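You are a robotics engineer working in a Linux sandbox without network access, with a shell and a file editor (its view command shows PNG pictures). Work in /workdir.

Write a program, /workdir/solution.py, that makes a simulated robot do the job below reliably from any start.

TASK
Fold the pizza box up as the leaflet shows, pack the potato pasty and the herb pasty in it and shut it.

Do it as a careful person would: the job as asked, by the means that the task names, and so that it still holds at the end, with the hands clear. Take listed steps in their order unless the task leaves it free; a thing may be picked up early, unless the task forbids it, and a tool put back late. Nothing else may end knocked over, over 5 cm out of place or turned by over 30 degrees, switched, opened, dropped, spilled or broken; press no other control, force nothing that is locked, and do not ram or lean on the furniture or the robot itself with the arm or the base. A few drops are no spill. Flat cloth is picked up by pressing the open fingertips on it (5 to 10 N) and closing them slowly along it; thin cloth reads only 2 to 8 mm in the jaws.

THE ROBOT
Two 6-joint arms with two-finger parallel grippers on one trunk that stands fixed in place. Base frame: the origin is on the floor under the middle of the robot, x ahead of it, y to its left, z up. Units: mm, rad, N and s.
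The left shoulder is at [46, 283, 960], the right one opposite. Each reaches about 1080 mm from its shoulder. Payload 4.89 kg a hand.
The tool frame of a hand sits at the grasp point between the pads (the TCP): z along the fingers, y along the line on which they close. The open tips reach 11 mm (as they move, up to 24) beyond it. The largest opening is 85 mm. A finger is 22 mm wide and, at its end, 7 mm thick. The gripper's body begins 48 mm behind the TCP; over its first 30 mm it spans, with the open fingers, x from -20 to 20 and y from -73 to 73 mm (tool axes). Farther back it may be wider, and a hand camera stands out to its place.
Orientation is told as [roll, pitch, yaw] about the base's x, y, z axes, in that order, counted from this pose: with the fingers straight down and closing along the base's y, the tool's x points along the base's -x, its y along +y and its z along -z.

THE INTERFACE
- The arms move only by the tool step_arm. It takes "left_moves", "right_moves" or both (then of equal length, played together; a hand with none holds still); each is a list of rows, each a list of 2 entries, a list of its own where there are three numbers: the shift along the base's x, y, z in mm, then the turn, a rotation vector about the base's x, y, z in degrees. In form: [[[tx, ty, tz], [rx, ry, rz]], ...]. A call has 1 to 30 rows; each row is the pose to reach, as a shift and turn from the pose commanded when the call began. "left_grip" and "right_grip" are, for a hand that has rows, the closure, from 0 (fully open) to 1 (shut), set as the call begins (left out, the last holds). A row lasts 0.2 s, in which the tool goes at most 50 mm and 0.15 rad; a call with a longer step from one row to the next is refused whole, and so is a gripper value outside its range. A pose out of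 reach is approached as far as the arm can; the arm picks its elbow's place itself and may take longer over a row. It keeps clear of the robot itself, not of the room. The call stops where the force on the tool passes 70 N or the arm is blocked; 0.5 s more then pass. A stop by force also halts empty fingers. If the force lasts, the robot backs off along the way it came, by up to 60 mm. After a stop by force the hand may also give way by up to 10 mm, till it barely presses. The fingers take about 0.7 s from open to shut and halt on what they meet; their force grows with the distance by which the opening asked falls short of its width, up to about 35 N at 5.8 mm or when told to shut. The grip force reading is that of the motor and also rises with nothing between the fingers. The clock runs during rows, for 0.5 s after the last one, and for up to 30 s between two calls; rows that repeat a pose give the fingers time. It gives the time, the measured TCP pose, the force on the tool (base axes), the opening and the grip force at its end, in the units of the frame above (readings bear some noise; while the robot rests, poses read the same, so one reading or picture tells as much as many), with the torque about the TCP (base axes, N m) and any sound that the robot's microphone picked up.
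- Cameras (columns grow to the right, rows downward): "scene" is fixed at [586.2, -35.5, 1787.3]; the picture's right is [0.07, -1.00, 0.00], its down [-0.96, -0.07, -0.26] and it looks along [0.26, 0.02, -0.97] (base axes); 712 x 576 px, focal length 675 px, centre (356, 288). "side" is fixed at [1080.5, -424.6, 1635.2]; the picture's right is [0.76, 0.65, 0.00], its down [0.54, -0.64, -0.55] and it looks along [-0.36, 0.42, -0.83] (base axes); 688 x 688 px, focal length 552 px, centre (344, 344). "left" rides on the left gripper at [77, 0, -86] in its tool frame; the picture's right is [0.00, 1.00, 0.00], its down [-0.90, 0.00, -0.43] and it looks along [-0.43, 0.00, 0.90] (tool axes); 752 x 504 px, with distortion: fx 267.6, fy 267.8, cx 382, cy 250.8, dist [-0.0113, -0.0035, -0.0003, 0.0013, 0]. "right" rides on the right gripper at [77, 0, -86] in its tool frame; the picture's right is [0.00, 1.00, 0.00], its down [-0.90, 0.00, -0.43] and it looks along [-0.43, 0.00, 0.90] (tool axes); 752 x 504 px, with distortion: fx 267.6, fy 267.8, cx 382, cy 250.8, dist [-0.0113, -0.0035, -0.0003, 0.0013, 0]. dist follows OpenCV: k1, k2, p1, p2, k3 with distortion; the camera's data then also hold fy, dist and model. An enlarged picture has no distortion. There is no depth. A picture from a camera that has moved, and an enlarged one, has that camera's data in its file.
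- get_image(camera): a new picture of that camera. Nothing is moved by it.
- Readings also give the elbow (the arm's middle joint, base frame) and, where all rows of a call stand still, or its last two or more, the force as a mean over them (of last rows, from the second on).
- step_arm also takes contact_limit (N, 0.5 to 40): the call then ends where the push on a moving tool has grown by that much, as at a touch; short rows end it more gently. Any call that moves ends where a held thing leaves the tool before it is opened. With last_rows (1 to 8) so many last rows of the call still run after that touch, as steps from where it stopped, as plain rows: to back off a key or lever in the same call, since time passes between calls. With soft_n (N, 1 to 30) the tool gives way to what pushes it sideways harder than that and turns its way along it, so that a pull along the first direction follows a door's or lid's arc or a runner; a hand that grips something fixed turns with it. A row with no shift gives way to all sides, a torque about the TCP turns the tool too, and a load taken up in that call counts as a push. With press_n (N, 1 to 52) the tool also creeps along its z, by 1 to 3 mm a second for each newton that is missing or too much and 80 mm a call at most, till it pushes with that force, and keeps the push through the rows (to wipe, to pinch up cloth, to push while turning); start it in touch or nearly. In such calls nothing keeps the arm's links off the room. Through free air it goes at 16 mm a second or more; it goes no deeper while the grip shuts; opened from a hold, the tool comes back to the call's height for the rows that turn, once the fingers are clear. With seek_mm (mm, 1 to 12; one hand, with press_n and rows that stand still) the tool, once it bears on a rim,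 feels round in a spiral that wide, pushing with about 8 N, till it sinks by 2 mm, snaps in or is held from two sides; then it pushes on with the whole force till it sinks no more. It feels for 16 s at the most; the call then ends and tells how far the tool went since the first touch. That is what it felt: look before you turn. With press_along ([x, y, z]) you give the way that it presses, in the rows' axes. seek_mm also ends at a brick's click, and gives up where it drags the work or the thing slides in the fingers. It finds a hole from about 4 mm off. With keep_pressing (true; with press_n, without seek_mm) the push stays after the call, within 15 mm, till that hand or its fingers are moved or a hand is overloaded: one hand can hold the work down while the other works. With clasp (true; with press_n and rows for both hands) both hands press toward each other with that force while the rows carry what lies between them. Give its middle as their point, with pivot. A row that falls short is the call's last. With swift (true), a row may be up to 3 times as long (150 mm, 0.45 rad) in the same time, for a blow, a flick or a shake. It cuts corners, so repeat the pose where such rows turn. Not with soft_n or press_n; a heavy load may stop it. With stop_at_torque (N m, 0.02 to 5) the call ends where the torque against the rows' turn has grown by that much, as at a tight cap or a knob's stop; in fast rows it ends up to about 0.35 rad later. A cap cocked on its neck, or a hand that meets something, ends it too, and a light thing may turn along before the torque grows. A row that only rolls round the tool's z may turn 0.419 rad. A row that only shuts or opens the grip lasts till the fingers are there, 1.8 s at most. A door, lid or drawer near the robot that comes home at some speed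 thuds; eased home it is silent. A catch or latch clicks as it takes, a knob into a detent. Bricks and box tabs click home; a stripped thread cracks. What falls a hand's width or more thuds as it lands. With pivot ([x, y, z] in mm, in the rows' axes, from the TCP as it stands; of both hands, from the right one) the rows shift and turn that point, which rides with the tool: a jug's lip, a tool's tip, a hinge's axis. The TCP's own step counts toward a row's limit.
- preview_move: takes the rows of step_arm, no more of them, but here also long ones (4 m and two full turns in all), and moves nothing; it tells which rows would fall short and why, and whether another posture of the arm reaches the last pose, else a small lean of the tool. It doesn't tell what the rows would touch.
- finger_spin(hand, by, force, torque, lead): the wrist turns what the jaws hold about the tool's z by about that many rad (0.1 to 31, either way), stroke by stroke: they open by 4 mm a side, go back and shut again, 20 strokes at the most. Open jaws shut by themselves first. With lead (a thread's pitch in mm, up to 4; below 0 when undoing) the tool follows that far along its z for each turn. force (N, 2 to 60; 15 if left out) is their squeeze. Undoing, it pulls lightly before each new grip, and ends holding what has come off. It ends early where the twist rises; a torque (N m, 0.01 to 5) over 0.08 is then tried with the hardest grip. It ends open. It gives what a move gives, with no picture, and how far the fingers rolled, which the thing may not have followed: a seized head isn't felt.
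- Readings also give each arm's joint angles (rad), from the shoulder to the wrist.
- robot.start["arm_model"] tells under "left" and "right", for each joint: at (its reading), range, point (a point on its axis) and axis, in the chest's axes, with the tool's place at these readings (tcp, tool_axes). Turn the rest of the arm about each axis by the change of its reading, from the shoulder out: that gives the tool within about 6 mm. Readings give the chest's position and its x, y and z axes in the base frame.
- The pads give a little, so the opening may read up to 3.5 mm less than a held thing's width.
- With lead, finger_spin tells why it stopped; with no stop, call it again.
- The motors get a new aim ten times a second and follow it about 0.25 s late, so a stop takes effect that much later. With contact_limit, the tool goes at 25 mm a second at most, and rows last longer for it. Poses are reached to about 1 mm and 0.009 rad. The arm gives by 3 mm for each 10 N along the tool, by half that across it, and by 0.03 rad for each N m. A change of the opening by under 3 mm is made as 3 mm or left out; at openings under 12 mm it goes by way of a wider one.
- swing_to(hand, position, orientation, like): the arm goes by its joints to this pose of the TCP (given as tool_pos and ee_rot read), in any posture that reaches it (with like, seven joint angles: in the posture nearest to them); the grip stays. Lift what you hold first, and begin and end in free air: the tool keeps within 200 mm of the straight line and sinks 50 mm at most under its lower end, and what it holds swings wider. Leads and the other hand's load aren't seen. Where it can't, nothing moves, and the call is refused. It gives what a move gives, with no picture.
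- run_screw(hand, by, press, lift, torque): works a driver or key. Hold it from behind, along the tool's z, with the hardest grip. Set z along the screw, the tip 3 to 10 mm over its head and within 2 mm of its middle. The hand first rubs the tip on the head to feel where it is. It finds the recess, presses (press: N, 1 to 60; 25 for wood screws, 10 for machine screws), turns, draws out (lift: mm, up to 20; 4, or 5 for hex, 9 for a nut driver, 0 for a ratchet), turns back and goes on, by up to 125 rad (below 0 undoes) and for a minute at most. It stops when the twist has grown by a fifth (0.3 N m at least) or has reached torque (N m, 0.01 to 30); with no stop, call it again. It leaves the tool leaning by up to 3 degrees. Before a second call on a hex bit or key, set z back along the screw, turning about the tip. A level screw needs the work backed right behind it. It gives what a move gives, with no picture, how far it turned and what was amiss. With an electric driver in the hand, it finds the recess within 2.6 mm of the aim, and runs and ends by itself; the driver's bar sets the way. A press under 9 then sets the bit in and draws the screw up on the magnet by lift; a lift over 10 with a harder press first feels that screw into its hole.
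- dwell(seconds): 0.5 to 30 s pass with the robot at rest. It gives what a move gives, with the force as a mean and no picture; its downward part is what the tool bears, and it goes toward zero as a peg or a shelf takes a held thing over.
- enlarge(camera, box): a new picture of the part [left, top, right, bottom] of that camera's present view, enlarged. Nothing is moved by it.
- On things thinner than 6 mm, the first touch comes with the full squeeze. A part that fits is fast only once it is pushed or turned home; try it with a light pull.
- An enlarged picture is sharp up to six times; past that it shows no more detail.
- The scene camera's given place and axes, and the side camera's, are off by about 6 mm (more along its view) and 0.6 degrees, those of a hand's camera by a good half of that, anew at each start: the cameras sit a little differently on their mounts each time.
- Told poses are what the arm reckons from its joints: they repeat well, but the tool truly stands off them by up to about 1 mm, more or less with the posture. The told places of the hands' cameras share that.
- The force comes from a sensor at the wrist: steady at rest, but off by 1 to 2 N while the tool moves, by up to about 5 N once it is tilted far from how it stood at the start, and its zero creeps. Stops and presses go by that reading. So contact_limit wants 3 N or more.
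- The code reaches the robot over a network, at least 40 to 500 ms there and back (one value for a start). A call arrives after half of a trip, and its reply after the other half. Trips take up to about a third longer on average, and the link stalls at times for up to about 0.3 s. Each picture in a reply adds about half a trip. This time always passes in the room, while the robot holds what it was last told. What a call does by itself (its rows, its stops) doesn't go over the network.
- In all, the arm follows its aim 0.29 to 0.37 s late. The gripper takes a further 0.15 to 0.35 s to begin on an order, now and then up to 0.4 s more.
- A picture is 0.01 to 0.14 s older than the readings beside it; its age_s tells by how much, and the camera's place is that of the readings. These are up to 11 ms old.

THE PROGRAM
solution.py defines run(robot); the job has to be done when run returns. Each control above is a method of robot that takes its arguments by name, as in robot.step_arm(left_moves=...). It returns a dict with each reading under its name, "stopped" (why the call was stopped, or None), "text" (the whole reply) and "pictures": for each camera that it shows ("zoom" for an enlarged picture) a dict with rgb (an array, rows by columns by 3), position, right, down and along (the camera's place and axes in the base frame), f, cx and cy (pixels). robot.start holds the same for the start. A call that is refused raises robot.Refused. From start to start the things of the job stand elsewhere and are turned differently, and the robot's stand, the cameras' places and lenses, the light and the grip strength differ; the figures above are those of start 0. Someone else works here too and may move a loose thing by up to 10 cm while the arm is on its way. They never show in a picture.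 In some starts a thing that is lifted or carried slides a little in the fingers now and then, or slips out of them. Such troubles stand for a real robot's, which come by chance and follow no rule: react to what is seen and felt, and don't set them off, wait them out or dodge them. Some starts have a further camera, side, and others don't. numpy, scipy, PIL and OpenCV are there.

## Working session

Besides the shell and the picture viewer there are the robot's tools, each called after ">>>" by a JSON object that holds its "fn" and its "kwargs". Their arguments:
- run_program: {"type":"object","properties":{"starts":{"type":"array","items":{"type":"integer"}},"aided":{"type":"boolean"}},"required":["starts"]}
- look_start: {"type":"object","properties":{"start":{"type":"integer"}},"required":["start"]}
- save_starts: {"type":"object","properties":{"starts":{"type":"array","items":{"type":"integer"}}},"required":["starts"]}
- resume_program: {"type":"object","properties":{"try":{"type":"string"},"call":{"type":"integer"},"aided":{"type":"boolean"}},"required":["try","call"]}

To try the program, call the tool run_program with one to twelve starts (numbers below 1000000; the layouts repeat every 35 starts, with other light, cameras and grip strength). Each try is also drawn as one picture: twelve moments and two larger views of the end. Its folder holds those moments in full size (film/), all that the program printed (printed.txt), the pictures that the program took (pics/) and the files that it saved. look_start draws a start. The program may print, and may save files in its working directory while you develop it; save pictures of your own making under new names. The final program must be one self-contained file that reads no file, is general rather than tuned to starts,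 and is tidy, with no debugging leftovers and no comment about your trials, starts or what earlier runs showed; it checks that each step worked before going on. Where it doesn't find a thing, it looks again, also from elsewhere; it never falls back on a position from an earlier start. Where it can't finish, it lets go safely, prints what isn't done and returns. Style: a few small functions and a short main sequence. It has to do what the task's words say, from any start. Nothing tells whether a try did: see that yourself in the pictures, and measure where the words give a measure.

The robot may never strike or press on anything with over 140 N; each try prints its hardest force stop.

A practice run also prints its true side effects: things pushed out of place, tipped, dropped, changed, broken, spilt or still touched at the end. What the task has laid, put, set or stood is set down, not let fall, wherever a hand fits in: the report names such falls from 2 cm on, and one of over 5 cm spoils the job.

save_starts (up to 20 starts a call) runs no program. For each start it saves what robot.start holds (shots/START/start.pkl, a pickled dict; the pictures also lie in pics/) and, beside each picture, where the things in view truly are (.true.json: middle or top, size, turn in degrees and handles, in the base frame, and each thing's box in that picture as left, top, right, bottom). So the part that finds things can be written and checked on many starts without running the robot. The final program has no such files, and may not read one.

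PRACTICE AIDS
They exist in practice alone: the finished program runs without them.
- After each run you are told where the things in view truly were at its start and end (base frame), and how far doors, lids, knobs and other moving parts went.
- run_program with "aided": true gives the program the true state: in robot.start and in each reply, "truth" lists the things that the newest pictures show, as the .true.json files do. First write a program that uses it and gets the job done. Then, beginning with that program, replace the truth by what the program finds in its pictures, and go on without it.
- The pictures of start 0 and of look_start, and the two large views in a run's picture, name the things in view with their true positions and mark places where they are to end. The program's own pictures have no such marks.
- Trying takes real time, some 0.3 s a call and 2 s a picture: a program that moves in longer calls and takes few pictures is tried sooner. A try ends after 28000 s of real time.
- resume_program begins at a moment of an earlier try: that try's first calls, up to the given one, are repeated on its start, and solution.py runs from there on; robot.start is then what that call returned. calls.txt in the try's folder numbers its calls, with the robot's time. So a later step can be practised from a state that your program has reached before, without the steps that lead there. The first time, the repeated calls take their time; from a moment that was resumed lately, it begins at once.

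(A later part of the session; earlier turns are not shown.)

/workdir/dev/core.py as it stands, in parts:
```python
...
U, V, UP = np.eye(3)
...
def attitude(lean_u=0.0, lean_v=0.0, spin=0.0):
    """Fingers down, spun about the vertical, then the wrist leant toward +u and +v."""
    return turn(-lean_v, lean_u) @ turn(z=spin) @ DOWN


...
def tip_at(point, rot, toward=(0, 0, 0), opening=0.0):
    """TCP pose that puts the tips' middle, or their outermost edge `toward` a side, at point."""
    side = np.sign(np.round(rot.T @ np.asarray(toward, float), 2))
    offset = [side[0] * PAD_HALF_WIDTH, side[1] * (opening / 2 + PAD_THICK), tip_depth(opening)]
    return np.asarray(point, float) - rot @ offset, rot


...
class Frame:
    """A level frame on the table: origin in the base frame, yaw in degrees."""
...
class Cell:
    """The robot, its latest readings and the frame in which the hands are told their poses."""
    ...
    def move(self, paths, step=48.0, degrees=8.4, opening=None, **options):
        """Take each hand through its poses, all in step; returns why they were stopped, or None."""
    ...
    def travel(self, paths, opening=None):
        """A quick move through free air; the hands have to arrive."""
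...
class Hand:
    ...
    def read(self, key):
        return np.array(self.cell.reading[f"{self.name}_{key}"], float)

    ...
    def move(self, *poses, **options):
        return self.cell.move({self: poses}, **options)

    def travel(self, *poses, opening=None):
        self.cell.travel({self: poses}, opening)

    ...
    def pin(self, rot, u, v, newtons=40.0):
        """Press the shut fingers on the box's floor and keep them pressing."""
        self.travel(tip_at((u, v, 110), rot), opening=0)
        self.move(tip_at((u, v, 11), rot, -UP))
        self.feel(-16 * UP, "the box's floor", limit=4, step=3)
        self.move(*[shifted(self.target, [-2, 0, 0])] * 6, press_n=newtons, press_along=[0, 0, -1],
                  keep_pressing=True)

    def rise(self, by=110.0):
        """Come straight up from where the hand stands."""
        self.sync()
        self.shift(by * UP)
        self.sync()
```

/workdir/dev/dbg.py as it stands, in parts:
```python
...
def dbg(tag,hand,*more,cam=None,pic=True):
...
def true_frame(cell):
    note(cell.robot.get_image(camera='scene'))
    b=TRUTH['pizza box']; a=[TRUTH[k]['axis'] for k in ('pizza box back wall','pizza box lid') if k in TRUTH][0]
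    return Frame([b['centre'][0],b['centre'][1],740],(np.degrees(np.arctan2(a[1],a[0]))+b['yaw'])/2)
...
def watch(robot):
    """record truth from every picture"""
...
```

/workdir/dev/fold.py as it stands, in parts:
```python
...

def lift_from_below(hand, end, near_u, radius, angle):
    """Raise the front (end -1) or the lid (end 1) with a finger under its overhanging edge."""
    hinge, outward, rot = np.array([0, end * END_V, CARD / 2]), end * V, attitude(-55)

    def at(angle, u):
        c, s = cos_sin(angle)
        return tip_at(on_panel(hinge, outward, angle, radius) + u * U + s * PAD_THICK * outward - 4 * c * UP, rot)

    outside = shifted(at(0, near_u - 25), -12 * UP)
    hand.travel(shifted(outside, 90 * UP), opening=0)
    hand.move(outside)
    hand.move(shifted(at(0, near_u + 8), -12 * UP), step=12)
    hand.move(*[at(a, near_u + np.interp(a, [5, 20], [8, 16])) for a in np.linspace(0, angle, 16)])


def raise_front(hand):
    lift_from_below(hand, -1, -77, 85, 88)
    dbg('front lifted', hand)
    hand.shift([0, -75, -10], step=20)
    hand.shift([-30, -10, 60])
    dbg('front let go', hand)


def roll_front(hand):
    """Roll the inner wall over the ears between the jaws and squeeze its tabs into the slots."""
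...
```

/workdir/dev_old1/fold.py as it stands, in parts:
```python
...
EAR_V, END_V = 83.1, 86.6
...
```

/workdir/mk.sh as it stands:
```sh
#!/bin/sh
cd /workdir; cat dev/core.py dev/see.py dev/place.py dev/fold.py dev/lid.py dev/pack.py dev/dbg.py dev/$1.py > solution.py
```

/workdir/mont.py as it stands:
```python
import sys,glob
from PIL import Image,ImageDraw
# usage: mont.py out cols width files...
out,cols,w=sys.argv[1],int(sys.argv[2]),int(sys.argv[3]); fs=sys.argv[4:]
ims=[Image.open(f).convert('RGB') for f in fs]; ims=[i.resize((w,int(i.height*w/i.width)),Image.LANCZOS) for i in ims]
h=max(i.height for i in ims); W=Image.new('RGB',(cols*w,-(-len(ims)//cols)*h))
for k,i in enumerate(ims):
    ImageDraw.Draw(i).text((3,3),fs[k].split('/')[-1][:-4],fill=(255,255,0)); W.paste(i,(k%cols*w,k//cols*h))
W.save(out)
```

>>> {"fn": "run_program", "kwargs": {"starts": [0], "aided": true}}

```text
start 0: the program ran to its end; ended at 202 s after 121 calls; force stops 0; side effects: pastybox is still touched; picture: runs/017_start0/film.png
truly, at the start (base frame, mm): pizza box middle [786.0, 38.0, 741.0], turned 4.0 degrees; potato pasty middle [869.0, -239.0, 763.0], turned -105.0 degrees; pizza box inside top [786.0, 40.0, 743.0], turned 4.0 degrees; herb pasty middle [963.0, -274.0, 763.0], turned -114.0 degrees; pizza box left lid wing middle [673.0, 251.0, 741.0], turned to 0.0 degrees (shut 90.0, open 0.0); pizza box left back ear middle [672.0, 140.0, 741.0], turned to 0.0 degrees (shut 90.0, open 0.0); pizza box lid middle [769.0, 255.0, 741.0], turned to 0.0 degrees (shut 90.0, open 0.0); pizza box back wall middle [778.0, 149.0, 741.0], turned to -0.0 degrees (shut 90.0, open 0.0); pizza box left side middle [680.0, 30.0, 741.0], turned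 to 0.0 degrees (shut 90.0, open 0.0); pizza box lid flap middle [762.0, 356.0, 741.0], turned to 0.0 degrees (shut 90.0, open 0.0); pizza box left front ear middle [689.0, -82.0, 741.0], turned to -0.0 degrees (shut 90.0, open 0.0); pizza box inner wall middle [799.0, -128.0, 741.0], turned to 0.0 degrees (shut 90.0, open 0.0); pizza box right lid wing middle [865.0, 265.0, 741.0], turned to 0.0 degrees (shut 90.0, open 0.0)
truly, at the end (base frame, mm): pizza box middle [635.0, 171.0, 741.0], turned 0.0 degrees; potato pasty middle [869.0, -239.0, 763.0], turned -105.0 degrees; pizza box inside top [635.0, 173.0, 743.0], turned 0.0 degrees; herb pasty middle [963.0, -274.0, 763.0], turned -114.0 degrees; pizza box inner wall middle [635.0, 87.0, 801.0], turned to 1.0 degrees (shut 90.0, open 0.0); pizza box wall top middle [635.0, 63.0, 786.0], turned to 86.7 degrees (shut 90.0, open 0.0); pizza box left back ear middle [567.0, 252.0, 775.0], turned to 93.6 degrees (shut 90.0, open 0.0); pizza box back wall middle [634.0, 282.0, 741.0], turned to 0.0 degrees (shut 90.0, open 0.0); pizza box right back ear middle [701.0, 254.0, 775.0], turned to 90.4 degrees (shut 90.0, open 0.0); pizza box left side middle [543.0, 170.0, 764.0], turned to 65.2 degrees (shut 90.0, open 0.0); pizza box right side middle [726.0, 171.0, 764.0], turned to 65.3 degrees (shut 90.0, open 0.0); pizza box front wall middle [635.0, 72.0, 763.0], turned to 60.9 degrees (shut 90.0, open 0.0); pizza box left front ear middle [569.0, 92.0, 776.0], turned to 100.1 degrees (shut 90.0, open 0.0); pizza box right front ear middle [701.0, 93.0, 776.0], turned to 100.2 degrees (shut 90.0, open 0.0); pizza box lid middle [634.0, 388.0, 741.0], turned to -0.0 degrees (shut 90.0, open 0.0); pizza box left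 lid wing middle [538.0, 391.0, 742.0], turned to 0.2 degrees (shut 90.0, open 0.0)
truly, parts that move: pizza box left lid wing turns from 90 (shut) to 0 (open) degrees: 0 at the start, 0 to 0.2 on the way, 0.2 at the end; pizza box left back ear turns from 90 (shut) to 0 (open) degrees: 0 at the start, -2.5 to 161.1 on the way, 93.6 at the end; pizza box lid turns from 90 (shut) to 0 (open) degrees: 0 at the start, 0 to 0 on the way, -0 at the end; pizza box back wall turns from 90 (shut) to 0 (open) degrees: -0 at the start, -0 to -0 on the way, 0 at the end; pizza box left side turns from 90 (shut) to 0 (open) degrees: 0 at the start, 0 to 135.6 on the way, 65.2 at the end; pizza box lid flap turns from 90 (shut) to 0 (open) degrees: 0 at the start, 0 to 0.2 on the way, 0.2 at the end; pizza box left front ear turns from 90 (shut) to 0 (open) degrees: -0 at the start, -2.5 to 171.5 on the way, 100.1 at the end; pizza box inner wall turns from 90 (shut) to 0 (open) degrees: 0 at the start, -11.7 to 10.9 on the way, 1 at the end
 0.2] F=[ 0.9 -0.   0.2] w=0.0 box [1 1 1] 1 Ls=73 Rs=75 Lfe=-1 Lbe=161 Rbe=90
130s ear done: e=[-0.9 -0.1 -0.2] F=[ 0.5 -0.  -0.4] w=0.0 box [1 1 1] 1 Ls=73 Rs=75 Lfe=-1 Lbe=94 Rbe=90
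153s ear held: e=[ 0.3 -0.3 -0.9] F=[-0.5  0.   0.7] w=0.0 box [0 0 1] 0 Ls=73 Rs=75 Lfe=-1 Rfe=158 Lbe=94 Rbe=90
155s ear done: e=[ 0.1 -0.4 -0.5] F=[0.5 0.3 0.3] w=0.0 box [0 0 1] 0 Ls=73 Rs=75 Lfe=-1 Rfe=92 Lbe=94 Rbe=90
165s ear held: e=[ 0.1 -0.3 -0.3] F=[0.9 0.2 1. ] w=0.0 box [0 0 1] 0 Ls=73 Rs=75 Lfe=158 Rfe=92 Lbe=94 Rbe=90
168s ear done: e=[-0.2  0.3 -0.4] F=[ 1.1 -0.3 -0.1] w=0.0 box [0 0 1] 0 Ls=73 Rs=75 Lfe=92 Rfe=92 Lbe=94 Rbe=90
168s walls: e=[-0.2  0.3 -0.4] F=[ 1.1 -0.3 -0.1] w=0.0 box [0 0 1] 0 Ls=73 Rs=75 Lfe=92 Rfe=92 Lbe=94 Rbe=90 [633.6 170.5 740. ] 0.8719304577967188 579.5707317073171
176s front lifted: e=[ 0.2 -0.4 -0.7] F=[ 0.4 -0.  -0.3] w=0.0 box [0 0 1] 0 Ls=73 Rs=75 Lfe=92 Rfe=92 Lbe=94 Rbe=90 F=86 T=6 I=5
179s front let go: e=[-0.2  0.1 -0.6] F=[-0.6  2.1 -0.7] w=0.0 box [0 0 1] 0 Ls=73 Rs=75 Lfe=92 Rfe=92 Lbe=94 Rbe=90 F=41 T=1 I=1
184s front up: e=[-0.5 -0.3 -0.4] F=[ 1.  -0.4 -1. ] w=37.6 box [1 0 1] 0 Ls=73 Rs=75 Lfe=92 Rfe=92 Lbe=94 Rbe=90 F=91 T=3 I=2
186s roll 25: e=[ 0.3 -0.8 -0.4] F=[ 0.9 -1.1 -0.1] w=38.4 box [1 0 1] 0 Ls=73 Rs=75 Lfe=105 Rfe=107 Lbe=94 Rbe=90 F=94 T=5 I=4 0.1
187s roll 50: e=[ 0.1 -0.7  1.2] F=[ 2.9 -2.1  3.6] w=38.9 box [1 0 1] 0 Ls=71 Rs=74 Lfe=129 Rfe=136 Lbe=94 Rbe=90 F=100 T=11 I=8 0.2
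189s roll 75: e=[ 0.3 -1.   2.6] F=[ 1.  -2.5  4.9] w=38.4 box [1 0 1] 0 Ls=69 Rs=70 Lfe=144 Rfe=150 Lbe=94 Rbe=90 F=104 T=26 I=11 0.7
190s roll 100: e=[-0.  -0.2  2.8] F=[ 1.2 -1.7  6.1] w=43.7 box [1 0 1] 0 Ls=67 Rs=67 Lfe=149 Rfe=150 Lbe=94 Rbe=90 F=106 T=54 I=10 1.4
192s roll 130: e=[0.3 0.4 4. ] F=[0.9 2.4 7.2] w=37.2 box [1 0 1] 0 Ls=66 Rs=66 Lfe=170 Rfe=170 Lbe=94 Rbe=90 F=107 T=100 I=8 2.3
194s roll 155: e=[0.2 3.8 9.3] F=[-0.6  7.  18.7] w=26.5 box [1 0 1] 0 Ls=65 Rs=65 Lfe=172 Rfe=172 Lbe=94 Rbe=90 F=106 T=124 I=3 6.8
196s roll 170: e=[ 0.3  3.2 13.1] F=[-4.   4.2 25.9] w=17.2 box [1 0 1] 0 Ls=65 Rs=65 Lfe=169 Rfe=169 Lbe=94 Rbe=90 F=95 T=140 8.5
198s clamped: e=[ 0.8  3.6 17.6] F=[-3.2  1.4 34.3] w=16.4 box [1 0 1] 0 Ls=65 Rs=65 Lfe=167 Rfe=167 Lbe=94 Rbe=90 F=91 T=154 I=-12 34.7
202s front done: e=[0. 0. 0.] F=[-0.4 -1.1  0.6] w=24.8 box [1 0 1] 0 Ls=65 Rs=65 Lfe=100 Rfe=101 Lbe=94 Rbe=90 F=61 T=87 I=1
202s end: e=[0. 0. 0.] F=[-0.4 -1.1  0.6] w=24.8 box [1 0 1] 0 Ls=65 Rs=65 Lfe=100 Rfe=100 Lbe=94 Rbe=90 F=61 T=87 I=1
```

```bash
cd /workdir; head -24 runs/017_start0/printed.txt | cut -c1-200; ls runs/017_start0/pics | grep png | tail -16; cd runs/017_start0/pics; python3 /workdir/mont.py /workdir/pics/m.png 4 500 $(ls *.png | tail -14 | head -12)
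```

```text
11s blank [784.9  38.4 740. ] 4.5 mount [2.7 0.8 3.2 0.3 0.1 0. ] len 986.6666666666666 edge 579.6 true ([786.0, 38.0, 741.0], 4.0)
22s dragged: e=[ 2.8 -1.7 -4.2] F=[ 3.7 -5.3 15.8] w=0.0   [ 3.7 -5.3 19.3]
26s blank [651.  160.1 740. ] 2.2 mount [ 0.   0.1 -0.2 -0.   0.   0. ] len 820.0 edge None true ([652.0, 160.0, 742.0], 2.0)
36s dragged: e=[ 3.7 -1.8 -4.1] F=[ 5.9 -5.5 18. ] w=0.0   [ 5.7 -3.5 15.9]
40s blank [633.6 170.5 740. ] 0.9 mount [ 0.   0.1 -0.2 -0.   0.   0. ] len 795.0 edge None true ([634.0, 171.0, 742.0], 1.0)
64s side done: e=[-0.4  0.5  0.5] F=[-0.  -0.6  0.1] w=0.0 box [1 0 1] 0 Ls=78 Lfe=-1 Lbe=-1
75s squeezed: e=[4.4 1.  1.6] F=[12.   0.  -0.2] w=0.0   [ 1.5  0.  -1. ]
78s prised: e=[ 0.1  0.5 -0.7] F=[ 0.2 -0.1 -0.6] w=0.0 box [1 0 1] 0 Ls=78 Rs=3 Lfe=-1 Lbe=-1 False
88s squeezed: e=[4.4 0.2 2. ] F=[12.1  0.2  0.1] w=0.0   [ 1.6  0.  -1. ]
91s prised: e=[2.4 0.6 0.8] F=[8.9 0.7 0.5] w=0.0 box [1 0 1] 1 Ls=78 Rs=37 Lfe=-1 Lbe=-1 True
105s side done: e=[-0.4  0.3 -0.1] F=[-0.2 -0.1 -0.6] w=0.0 box [1 1 1] 1 Ls=78 Rs=79 Lfe=-1 Lbe=-1
115s ear held: e=[-0.9 -0.1 -0.2] F=[-0.3  0.2  0.2] w=0.0 box [1 1 1] 1 Ls=78 Rs=75 Lfe=-1 Lbe=-1 Rbe=156
117s ear done: e=[-1.   0.2 -0. ] F=[-0.2  0.  -0.3] w=0.0 box [1 1 1] 1 Ls=78 Rs=75 Lfe=-1 Lbe=-1 Rbe=90
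128s ear held: e=[-0.2 -0.1  0.2] F=[ 0.9 -0.   0.2] w=0.0 box [1 1 1] 1 Ls=73 Rs=75 Lfe=-1 Lbe=161 Rbe=90
130s ear done: e=[-0.9 -0.1 -0.2] F=[ 0.5 -0.  -0.4] w=0.0 box [1 1 1] 1 Ls=73 Rs=75 Lfe=-1 Lbe=94 Rbe=90
153s ear held: e=[ 0.3 -0.3 -0.9] F=[-0.5  0.   0.7] w=0.0 box [0 0 1] 0 Ls=73 Rs=75 Lfe=-1 Rfe=158 Lbe=94 Rbe=90
155s ear done: e=[ 0.1 -0.4 -0.5] F=[0.5 0.3 0.3] w=0.0 box [0 0 1] 0 Ls=73 Rs=75 Lfe=-1 Rfe=92 Lbe=94 Rbe=90
165s ear held: e=[ 0.1 -0.3 -0.3] F=[0.9 0.2 1. ] w=0.0 box [0 0 1] 0 Ls=73 Rs=75 Lfe=158 Rfe=92 Lbe=94 Rbe=90
168s ear done: e=[-0.2  0.3 -0.4] F=[ 1.1 -0.3 -0.1] w=0.0 box [0 0 1] 0 Ls=73 Rs=75 Lfe=92 Rfe=92 Lbe=94 Rbe=90
168s walls: e=[-0.2  0.3 -0.4] F=[ 1.1 -0.3 -0.1] w=0.0 box [0 0 1] 0 Ls=73 Rs=75 Lfe=92 Rfe=92 Lbe=94 Rbe=90 [633.6 170.5 740. ] 0.8719304577967188 579.5707317073171
176s front lifted: e=[ 0.2 -0.4 -0.7] F=[ 0.4 -0.  -0.3] w=0.0 box [0 0 1] 0 Ls=73 Rs=75 Lfe=92 Rfe=92 Lbe=94 Rbe=90 F=86 T=6 I=5
179s front let go: e=[-0.2  0.1 -0.6] F=[-0.6  2.1 -0.7] w=0.0 box [0 0 1] 0 Ls=73 Rs=75 Lfe=92 Rfe=92 Lbe=94 Rbe=90 F=41 T=1 I=1
184s front up: e=[-0.5 -0.3 -0.4] F=[ 1.  -0.4 -1. ] w=37.6 box [1 0 1] 0 Ls=73 Rs=75 Lfe=92 Rfe=92 Lbe=94 Rbe=90 F=91 T=3 I=2
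186s roll 25: e=[ 0.3 -0.8 -0.4] F=[ 0.9 -1.1 -0.1] w=38.4 box [1 0 1] 0 Ls=73 Rs=75 Lfe=105 Rfe=107 Lbe=94 Rbe=90 F=94 T=5 I=4 0.1
109_right.png
111_right.png
112_side.png
118_right.png
121_right.png
125_right.png
128_right.png
130_right.png
132_right.png
134_right.png
136_right.png
138_right.png
141_right.png
143_right.png
146_right.png
147_side.png
```

View /workdir/pics/m.png

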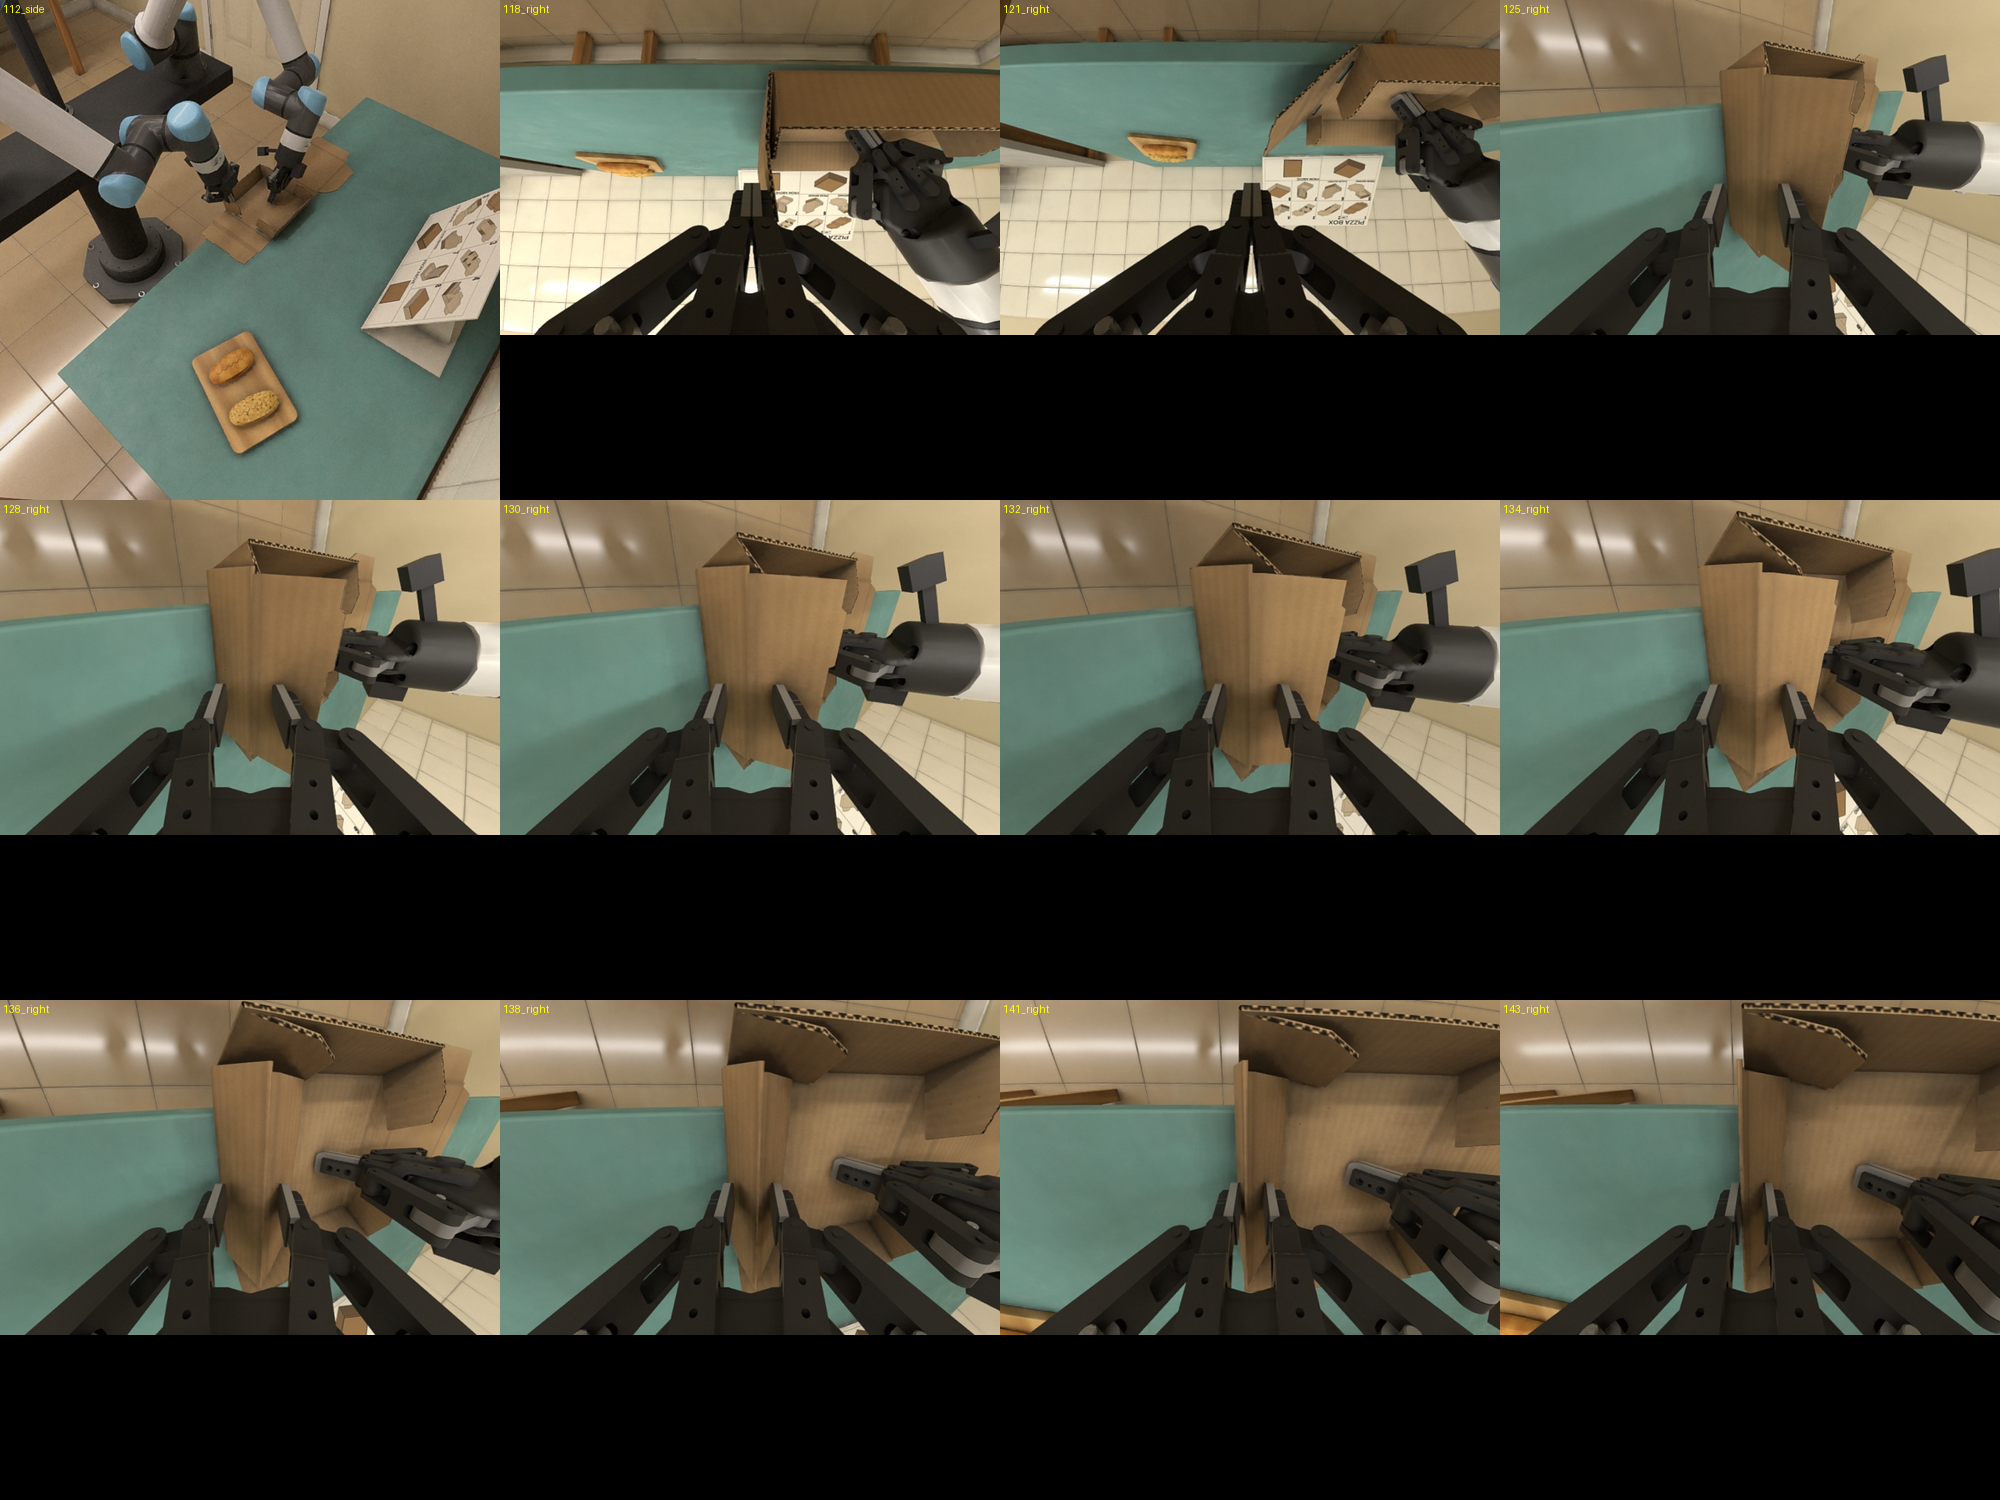

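```bash
cd /workdir
grep -l "16[01]" runs/00[5-9]*/printed.txt; for r in 007 008 009; do echo == $r; grep -E "1[3-6][0-9]" runs/${r}_start0/printed.txt | cut -c1-220 | head -14; done; awk '{print $1,$2,$4}' runs/017_start0/calls.txt | tr '\n' ';' | cut -c1-3000
```

```text
runs/008_start0/printed.txt
== 007
-129.96017172979634 0.2551696656421881
== 008
off [-135.6  -29.1   61.7] [-0.1 -0.5  0. ] [791.0, 39.0, 741.0] 6.0 left_side=65 
push 135 0 [-68.5 -29.   54.2] [-4.1 -0.7  2.3] [791.0, 39.0, 741.0] 6.0 left_side=131 
off [-135.3  -28.6   61.5] [ 0.6 -0.1  0.4] [791.0, 39.0, 741.0] 6.0 left_side=71 
push 155 0 [-62.8 -28.9  48.4] [-12.6  -1.8  11. ] [791.0, 39.0, 741.0] 6.0 left_side=144 left_front_ear=-19 left_back_ear=-19 
off [-135.3  -29.    61.3] [ 0.9 -0.5  0.5] [791.0, 39.0, 741.0] 6.0 left_side=78 left_front_ear=-8 left_back_ear=-8 
push 170 0 [-60.3 -29.4  44.2] [-18.   -2.5  21.2] [791.0, 39.0, 741.0] 6.0 left_side=152 left_front_ear=-43 left_back_ear=-43 
off [-135.3  -28.9   61.2] [ 0.6 -0.2  0.6] [791.0, 39.0, 741.0] 6.0 left_side=85 left_front_ear=-32 left_back_ear=-32 
push 180 0 [-57.3 -29.4  38. ] [-12.3  -1.5  22.2] [791.0, 39.0, 741.0] 6.0 left_side=161 left_front_ear=-78 left_back_ear=-78 
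off [-135.9  -29.2   61.3] [ 0.7 -0.4  0.9] [791.0, 39.0, 741.0] 6.0 left_side=90 left_front_ear=-38 left_back_ear=-38 
push 184 10 [-57.6 -29.3  37.6] [-13.5  -1.2  25.4] [791.0, 39.0, 741.0] 6.0 left_side=162 left_front_ear=-79 left_back_ear=-79 
off [-135.5  -28.8   61.3] [1.  0.1 0.7] [791.0, 39.0, 741.0] 6.0 left_side=97 left_front_ear=-45 left_back_ear=-45 
later [-135.5  -28.8   61.3] [1.  0.1 0.7] [791.0, 39.0, 741.0] 6.0 left_side=97 left_front_ear=-45 left_back_ear=-45 
== 009
push 135 0 [-68.5 -29.5  54.3] [-3.7  0.7  2.7] [791.0, 39.0, 741.0] 6.0 left_side=131 
off [-135.9  -29.3   61.4] [ 0.5 -0.4  0.6] [791.0, 39.0, 741.0] 6.0 left_side=68 
push 135 0 [-68.2 -29.2  54.7] [-3.7  0.3  2.7] [791.0, 39.0, 741.0] 6.0 left_side=132 
off [-135.2  -28.8   61.3] [ 0.6 -0.2  0.7] [791.0, 39.0, 741.0] 6.0 left_side=72 
push 135 0 [-68.  -29.   54.1] [-3.2 -0.2  1.4] [791.0, 39.0, 741.0] 6.0 left_side=132 
off [-135.3  -29.2   61.3] [0.5 0.9 0.6] [791.0, 39.0, 741.0] 6.0 left_side=75 
push 135 5 [-68.2 -29.3  54.1] [-2.3  1.1  2.9] [791.0, 39.0, 741.0] 6.0 left_side=132 
off [-135.5  -28.9   61.2] [ 0.6 -0.1  0.2] [791.0, 39.0, 741.0] 6.0 left_side=78 
push 135 10 [-68.2 -29.3  54.4] [-3.2  0.3  1.8] [791.0, 39.0, 741.0] 6.0 left_side=132 
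off [-135.3  -29.    61.4] [-0.1 -0.3  0.5] [791.0, 39.0, 741.0] 6.0 left_side=78 
push 135 30 [-67.8 -29.2  54. ] [-2.9 -0.4  3.1] [791.0, 38.0, 741.0] 6.0 left_side=133 
off [-135.3  -28.6   61.7] [0.3 0.5 0.5] [791.0, 38.0, 741.0] 6.0 left_side=79 
push 135 60 [-67.8 -29.2  54.2] [-2.5  0.5  1.4] [791.0, 38.0, 741.0] 6.0 left_side=132 
off [-135.5  -29.2   61.4] [0.7 0.  0.7] [791.0, 38.0, 741.0] 6.0 left_side=79 
1 1.8 step_arm;2 1.9 get_image;3 5.1 step_arm;4 5.2 get_image;5 8.6 step_arm;6 8.7 get_image;7 11.1 step_arm;8 11.2 get_image;9 14.9 step_arm;10 17.1 step_arm;11 19.3 step_arm;12 22.4 step_arm;13 24.6 step_arm;14 26.5 step_arm;15 26.6 get_image;16 29.6 step_arm;17 31.9 step_arm;18 34.0 step_arm;19 35.5 step_arm;20 37.8 step_arm;21 39.8 step_arm;22 40.0 get_image;23 42.1 step_arm;24 44.0 step_arm;25 45.2 step_arm;26 46.9 step_arm;27 48.8 step_arm;28 51.0 step_arm;29 52.4 step_arm;30 55.7 step_arm;31 57.7 step_arm;32 62.3 dwell;33 64.0 step_arm;34 64.1 get_image;35 66.2 step_arm;36 68.5 step_arm;37 69.6 step_arm;38 71.5 step_arm;39 73.2 step_arm;40 74.8 step_arm;41 78.3 step_arm;42 78.4 get_image;43 80.3 step_arm;44 81.4 step_arm;45 82.5 step_arm;46 84.3 step_arm;47 86.2 step_arm;48 87.7 step_arm;49 91.2 step_arm;50 91.3 get_image;51 92.3 step_arm;52 93.3 step_arm;53 96.6 step_arm;54 98.5 step_arm;55 103.1 dwell;56 104.9 step_arm;57 105.0 get_image;58 106.2 step_arm;59 110.3 step_arm;60 114.9 dwell;61 115.0 get_image;62 117.2 step_arm;63 117.3 get_image;64 118.7 step_arm;65 122.9 step_arm;66 127.5 dwell;67 127.5 get_image;68 129.8 step_arm;69 129.8 get_image;70 131.2 step_arm;71 132.5 step_arm;72 134.6 step_arm;73 136.8 step_arm;74 137.9 step_arm;75 139.9 step_arm;76 141.8 step_arm;77 143.1 step_arm;78 148.2 step_arm;79 152.7 dwell;80 152.8 get_image;81 155.0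 step_arm;82 155.1 get_image;83 156.5 step_arm;84 160.7 step_arm;85 165.3 dwell;86 165.4 get_image;87 167.6 step_arm;88 167.7 get_image;89 167.8 get_image;90 169.4 step_arm;91 170.6 step_arm;92 171.9 step_arm;93 175.8 step_arm;94 175.9 get_image;95 177.5 step_arm;96 178.8 step_arm;97 178.9 get_image;98 180.7 step_arm;99 181.8 step_arm;100 184.2 step_arm;101 184.4 get_image;102 185.8 step_arm;103 185.9 get_image;104 187.3 step_arm;105 187.4 get_image;106 188.8 step_arm;107 188.9 get_image;108 190.3 step_arm;109 190.5 get_image;110 192.1 step_arm;111 192.2 get_image;112 194.0 step_arm;113 194.1 get_image;114 195.8 step_arm;115 195.9 get_image;116 197.5 step_arm;117 197.6 get_image;118 200.7 step_arm;119 201.8 step_arm;120 201.9 get_image;121 202.1 get_image;
```

```bash
cd /workdir; python3 - <<'E'
s=open('dev/fold.py').read()
s=s.replace('''def lift_from_below''','''def hold_by_ears(hand):
    """Press both back ears onto the floor: that stands the side walls upright and pins the box."""
    rot, spot = attitude(spin=-90), np.array([0, EAR_V - 1, 0])
    hand.travel(tip_at(spot + 110 * UP, rot, opening=85), opening=85)
    hand.move(tip_at(spot + 54 * UP, rot, opening=85), step=15)
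    dbg('on ears', hand)
    hand.move(*[tip_at(spot + 42 * UP, rot, opening=58)] * 3, opening=58)
    dbg('ears down', hand)
    hand.move(*[hand.target] * 6, press_n=24, press_along=[0, 0, -1], keep_pressing=True)
    dbg('ears pressed', hand)


def lift_from_below''')
open('dev/fold.py','w').write(s)
E
cat > dev/t5.py <<'E'
def go(cell):
    L,R=cell.left,cell.right
    raise_front(R)
    L.rise()
    hold_by_ears(L)
    roll_front(R)
    L.rise()
    dbg('end',R); dbg('end',L)
def mock_run(robot):
    cell=Cell(robot); cell.frame=true_frame(cell); cell.left.pin(attitude(0, 30, 0), 0, 22); go(cell)
def main(robot):
    cell=Cell(watch(robot)); cell.frame=Frame([633.6,170.5,740],0.87); cell.edge=579.6
    go(cell)
E
./mk.sh t5; D=2 python3 dev/mock.py 632 170
```

```text
634 cell=Cell(robot); cell.frame=true_frame(cell); cel       el1.80 lim1.3 s0.9 gap447 low67 6s
634 627 raise_front(R)                                       el1.86 lim0.8 s0.8 gap95 low-32 11s
634 628 L.rise()                                             el1.88 lim1.4 s0.9 gap182 low103 1s
634 629 hold_by_ears(L)                                      el1.76 lim1.4 s0.9 gap168 low109 7s
634 630 roll_front(R)                                        el1.22 lim1.1 s0.7 gap55 low84 20s
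634 631 L.rise()                                             el1.77 lim1.4 s1.0 gap62 low146 1s
```

>>> {"fn": "resume_program", "kwargs": {"try": "017_start0", "call": 87, "aided": true}}

```text
start 0: the program ran to its end; ended at 207 s after 31 calls; force stops 0; side effects: pastybox inner is still touched; pastybox right back ear is still touched; pastybox left back ear is still touched; picture: runs/018_start0/film.png
truly, at the start (base frame, mm): pizza box middle [786.0, 38.0, 741.0], turned 4.0 degrees; potato pasty middle [869.0, -239.0, 763.0], turned -105.0 degrees; pizza box inside top [786.0, 40.0, 743.0], turned 4.0 degrees; herb pasty middle [963.0, -274.0, 763.0], turned -114.0 degrees; pizza box left lid wing middle [673.0, 251.0, 741.0], turned to 0.0 degrees (shut 90.0, open 0.0); pizza box left back ear middle [672.0, 140.0, 741.0], turned to 0.0 degrees (shut 90.0, open 0.0); pizza box lid middle [769.0, 255.0, 741.0], turned to 0.0 degrees (shut 90.0, open 0.0); pizza box back wall middle [778.0, 149.0, 741.0], turned to -0.0 degrees (shut 90.0, open 0.0); pizza box left side middle [680.0, 30.0, 741.0], turned to 0.0 degrees (shut 90.0, open 0.0); pizza box lid flap middle [762.0, 356.0, 741.0], turned to 0.0 degrees (shut 90.0, open 0.0); pizza box left front ear middle [689.0, -82.0, 741.0], turned to -0.0 degrees (shut 90.0, open 0.0); pizza box inner wall middle [799.0, -128.0, 741.0], turned to 0.0 degrees (shut 90.0, open 0.0); pizza box right lid wing middle [865.0, 265.0, 741.0], turned to 0.0 degrees (shut 90.0, open 0.0)
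truly, at the end (base frame, mm): pizza box middle [633.0, 174.0, 741.0], turned 0.0 degrees; potato pasty middle [869.0, -239.0, 763.0], turned -105.0 degrees; pizza box inside top [633.0, 175.0, 743.0], turned 0.0 degrees; herb pasty middle [963.0, -274.0, 763.0], turned -114.0 degrees; pizza box wall top middle [633.0, 91.0, 792.0], turned to 63.7 degrees (shut 90.0, open 0.0); pizza box front wall middle [633.0, 87.0, 766.0], turned to 90.7 degrees (shut 90.0, open 0.0); pizza box inner wall middle [633.0, 117.0, 800.0], turned to 10.9 degrees (shut 90.0, open 0.0); pizza box back wall middle [632.0, 285.0, 741.0], turned to 0.0 degrees (shut 90.0, open 0.0); pizza box left back ear middle [579.0, 254.0, 765.0], turned to 95.0 degrees (shut 90.0, open 0.0); pizza box right back ear middle [686.0, 256.0, 765.0], turned to 92.5 degrees (shut 90.0, open 0.0); pizza box right front ear middle [685.0, 93.0, 765.0], turned to 94.5 degrees (shut 90.0, open 0.0); pizza box left front ear middle [582.0, 93.0, 765.0], turned to 96.4 degrees (shut 90.0, open 0.0); pizza box left side middle [552.0, 173.0, 766.0], turned to 92.0 degrees (shut 90.0, open 0.0); pizza box right side middle [714.0, 174.0, 766.0], turned to 91.9 degrees (shut 90.0, open 0.0); pizza box lid middle [632.0, 391.0, 741.0], turned to -0.0 degrees (shut 90.0, open 0.0); pizza box left lid wing middle [536.0, 394.0, 742.0], turned to 0.2 degrees (shut 90.0, open 0.0)
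truly, parts that move: pizza box left lid wing turns from 90 (shut) to 0 (open) degrees: 0 at the start, 0 to 0.2 on the way, 0.2 at the end; pizza box left back ear turns from 90 (shut) to 0 (open) degrees: 0 at the start, -2.5 to 161.1 on the way, 95 at the end; pizza box lid turns from 90 (shut) to 0 (open) degrees: 0 at the start, 0 to 0 on the way, -0 at the end; pizza box back wall turns from 90 (shut) to 0 (open) degrees: -0 at the start, -0 to 0.5 on the way, 0 at the end; pizza box left side turns from 90 (shut) to 0 (open) degrees: 0 at the start, 0 to 135.6 on the way, 92 at the end; pizza box lid flap turns from 90 (shut) to 0 (open) degrees: 0 at the start, 0 to 0.2 on the way, 0.2 at the end; pizza box left front ear turns from 90 (shut) to 0 (open) degrees: -0 at the start, -2.5 to 158.2 on the way, 96.4 at the end; pizza box inner wall turns from 90 (shut) to 0 (open) degrees: 0 at the start, 0 to 11.5 on the way, 10.9 at the end
176s front lifted: e=[-0.1 -0.2  0.4] F=[-0.  -0.5 -0.2] w=0.0 box [0 0 1] 0 Ls=73 Rs=75 Lfe=92 Rfe=92 Lbe=94 Rbe=90 F=86 T=6 I=5
178s front let go: e=[-0.2 -0.6 -0.8] F=[-0.2  1.5  0.4] w=0.0 box [0 0 1] 0 Ls=73 Rs=75 Lfe=92 Rfe=92 Lbe=94 Rbe=90 F=41 T=1 I=1
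183s on ears: e=[0.6 0.6 0.2] F=[ 0.7 -0.   1.2] w=85.3 box [-1  1  2] 0 Ls=73 Rs=75 Lfe=92 Rfe=92 Lbe=94 Rbe=90 T=1 I=1
185s ears down: e=[-0.1  0.5  0.6] F=[0.7 0.3 3.2] w=58.0 box [-1  1  1] 0 Ls=89 Rs=89 Lfe=92 Rfe=92 Lbe=93 Rbe=90 T=1 I=1
188s ears pressed: e=[  1.    0.1 -11.5] F=[ 0.4 -0.7 12.8] w=59.6 box [-1  1  1] 0 Ls=92 Rs=92 Lfe=92 Rfe=92 Lbe=93 Rbe=90 T=1 I=1
195s front up: e=[-0.3 -0.1 -0. ] F=[-0.7 -0.4 -1. ] w=37.6 box [-1  1  2] 0 Ls=92 Rs=91 Lfe=92 Rfe=92 Lbe=93 Rbe=90 F=90 T=3 I=2
197s roll 25: e=[ 0.1 -1.   0.9] F=[ 0.6 -2.5  0.1] w=38.4 box [-1  1  2] 0 tilt1 Ls=92 Rs=91 Lfe=92 Rfe=92 Lbe=93 Rbe=90 F=91 T=8 I=6 0.1
198s roll 50: e=[ 0.1 -1.1  3.2] F=[-0.4 -2.7  5.9] w=39.9 box [-1  1  1] 0 Ls=92 Rs=91 Lfe=94 Rfe=94 Lbe=93 Rbe=90 F=91 T=15 I=11 1.4
200s roll 75: e=[ 0.7 -1.   3.6] F=[ 1.5 -1.8  6.4] w=43.7 box [-1  1  1] 0 Ls=92 Rs=91 Lfe=96 Rfe=96 Lbe=93 Rbe=90 F=91 T=26 I=12 2.2
202s roll 100: e=[ 0.7 -1.5  4.4] F=[-0.3 -3.6  7. ] w=46.0 box [-1  2  1] 0 Ls=92 Rs=91 Lfe=96 Rfe=96 Lbe=93 Rbe=91 F=91 T=27 I=10 5.2
205s roll 130: e=[ 1.2 -1.4  6.2] F=[-1.3 -3.6 10.2] w=39.9 box [-1  3  1] 0 Ls=92 Rs=92 Lfe=96 Rfe=97 Lbe=94 Rbe=92 F=91 T=50 I=10 3.3
EXC Trouble('a move was cut short: stopped in row 5 (right hand): the held thing left the tool; the commanded pose is now the measured one') ['main:637', 'go:630', 'roll_front:560', 'move:164', 'move:110']
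```

```bash
cd /workdir; cat runs/018_start0/calls.txt | tr '\n' ';' | tail -c 900; cd runs/018_start0/pics; ls *.png; python3 /workdir/mont.py /workdir/pics/m.png 3 660 $(ls *.png | tail -7 | head -7 | sed -n '1,3p;5,7p')
```

```text
9 s step_arm;76 141.8 s step_arm;77 143.1 s step_arm;78 148.2 s step_arm;79 152.7 s dwell;80 152.8 s get_image;81 155.0 s step_arm;82 155.1 s get_image;83 156.5 s step_arm;84 160.7 s step_arm;85 165.3 s dwell;86 165.4 s get_image;87 167.6 s step_arm;88 169.2 s step_arm;89 170.4 s step_arm;90 171.7 s step_arm;91 175.7 s step_arm;92 175.8 s get_image;93 177.3 s step_arm;94 178.5 s step_arm;95 178.6 s get_image;96 180.0 s step_arm;97 181.9 s step_arm;98 183.4 s step_arm;99 183.6 s get_image;100 184.9 s step_arm;101 185.0 s get_image;102 187.7 s step_arm;103 187.8 s get_image;104 191.6 s step_arm;105 192.8 s step_arm;106 195.1 s step_arm;107 195.2 s get_image;108 196.6 s step_arm;109 196.7 s get_image;110 198.1 s step_arm;111 198.2 s get_image;112 200.2 s step_arm;113 200.3 s get_image;114 202.4 s step_arm;115 202.5 s get_image;116 204.8 s step_arm;117 204.9 s get_image;118 207.0 s step_arm;118_right.png
121_right.png
125_left.png
128_left.png
130_left.png
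135_right.png
137_right.png
139_right.png
141_right.png
143_right.png
145_right.png
```

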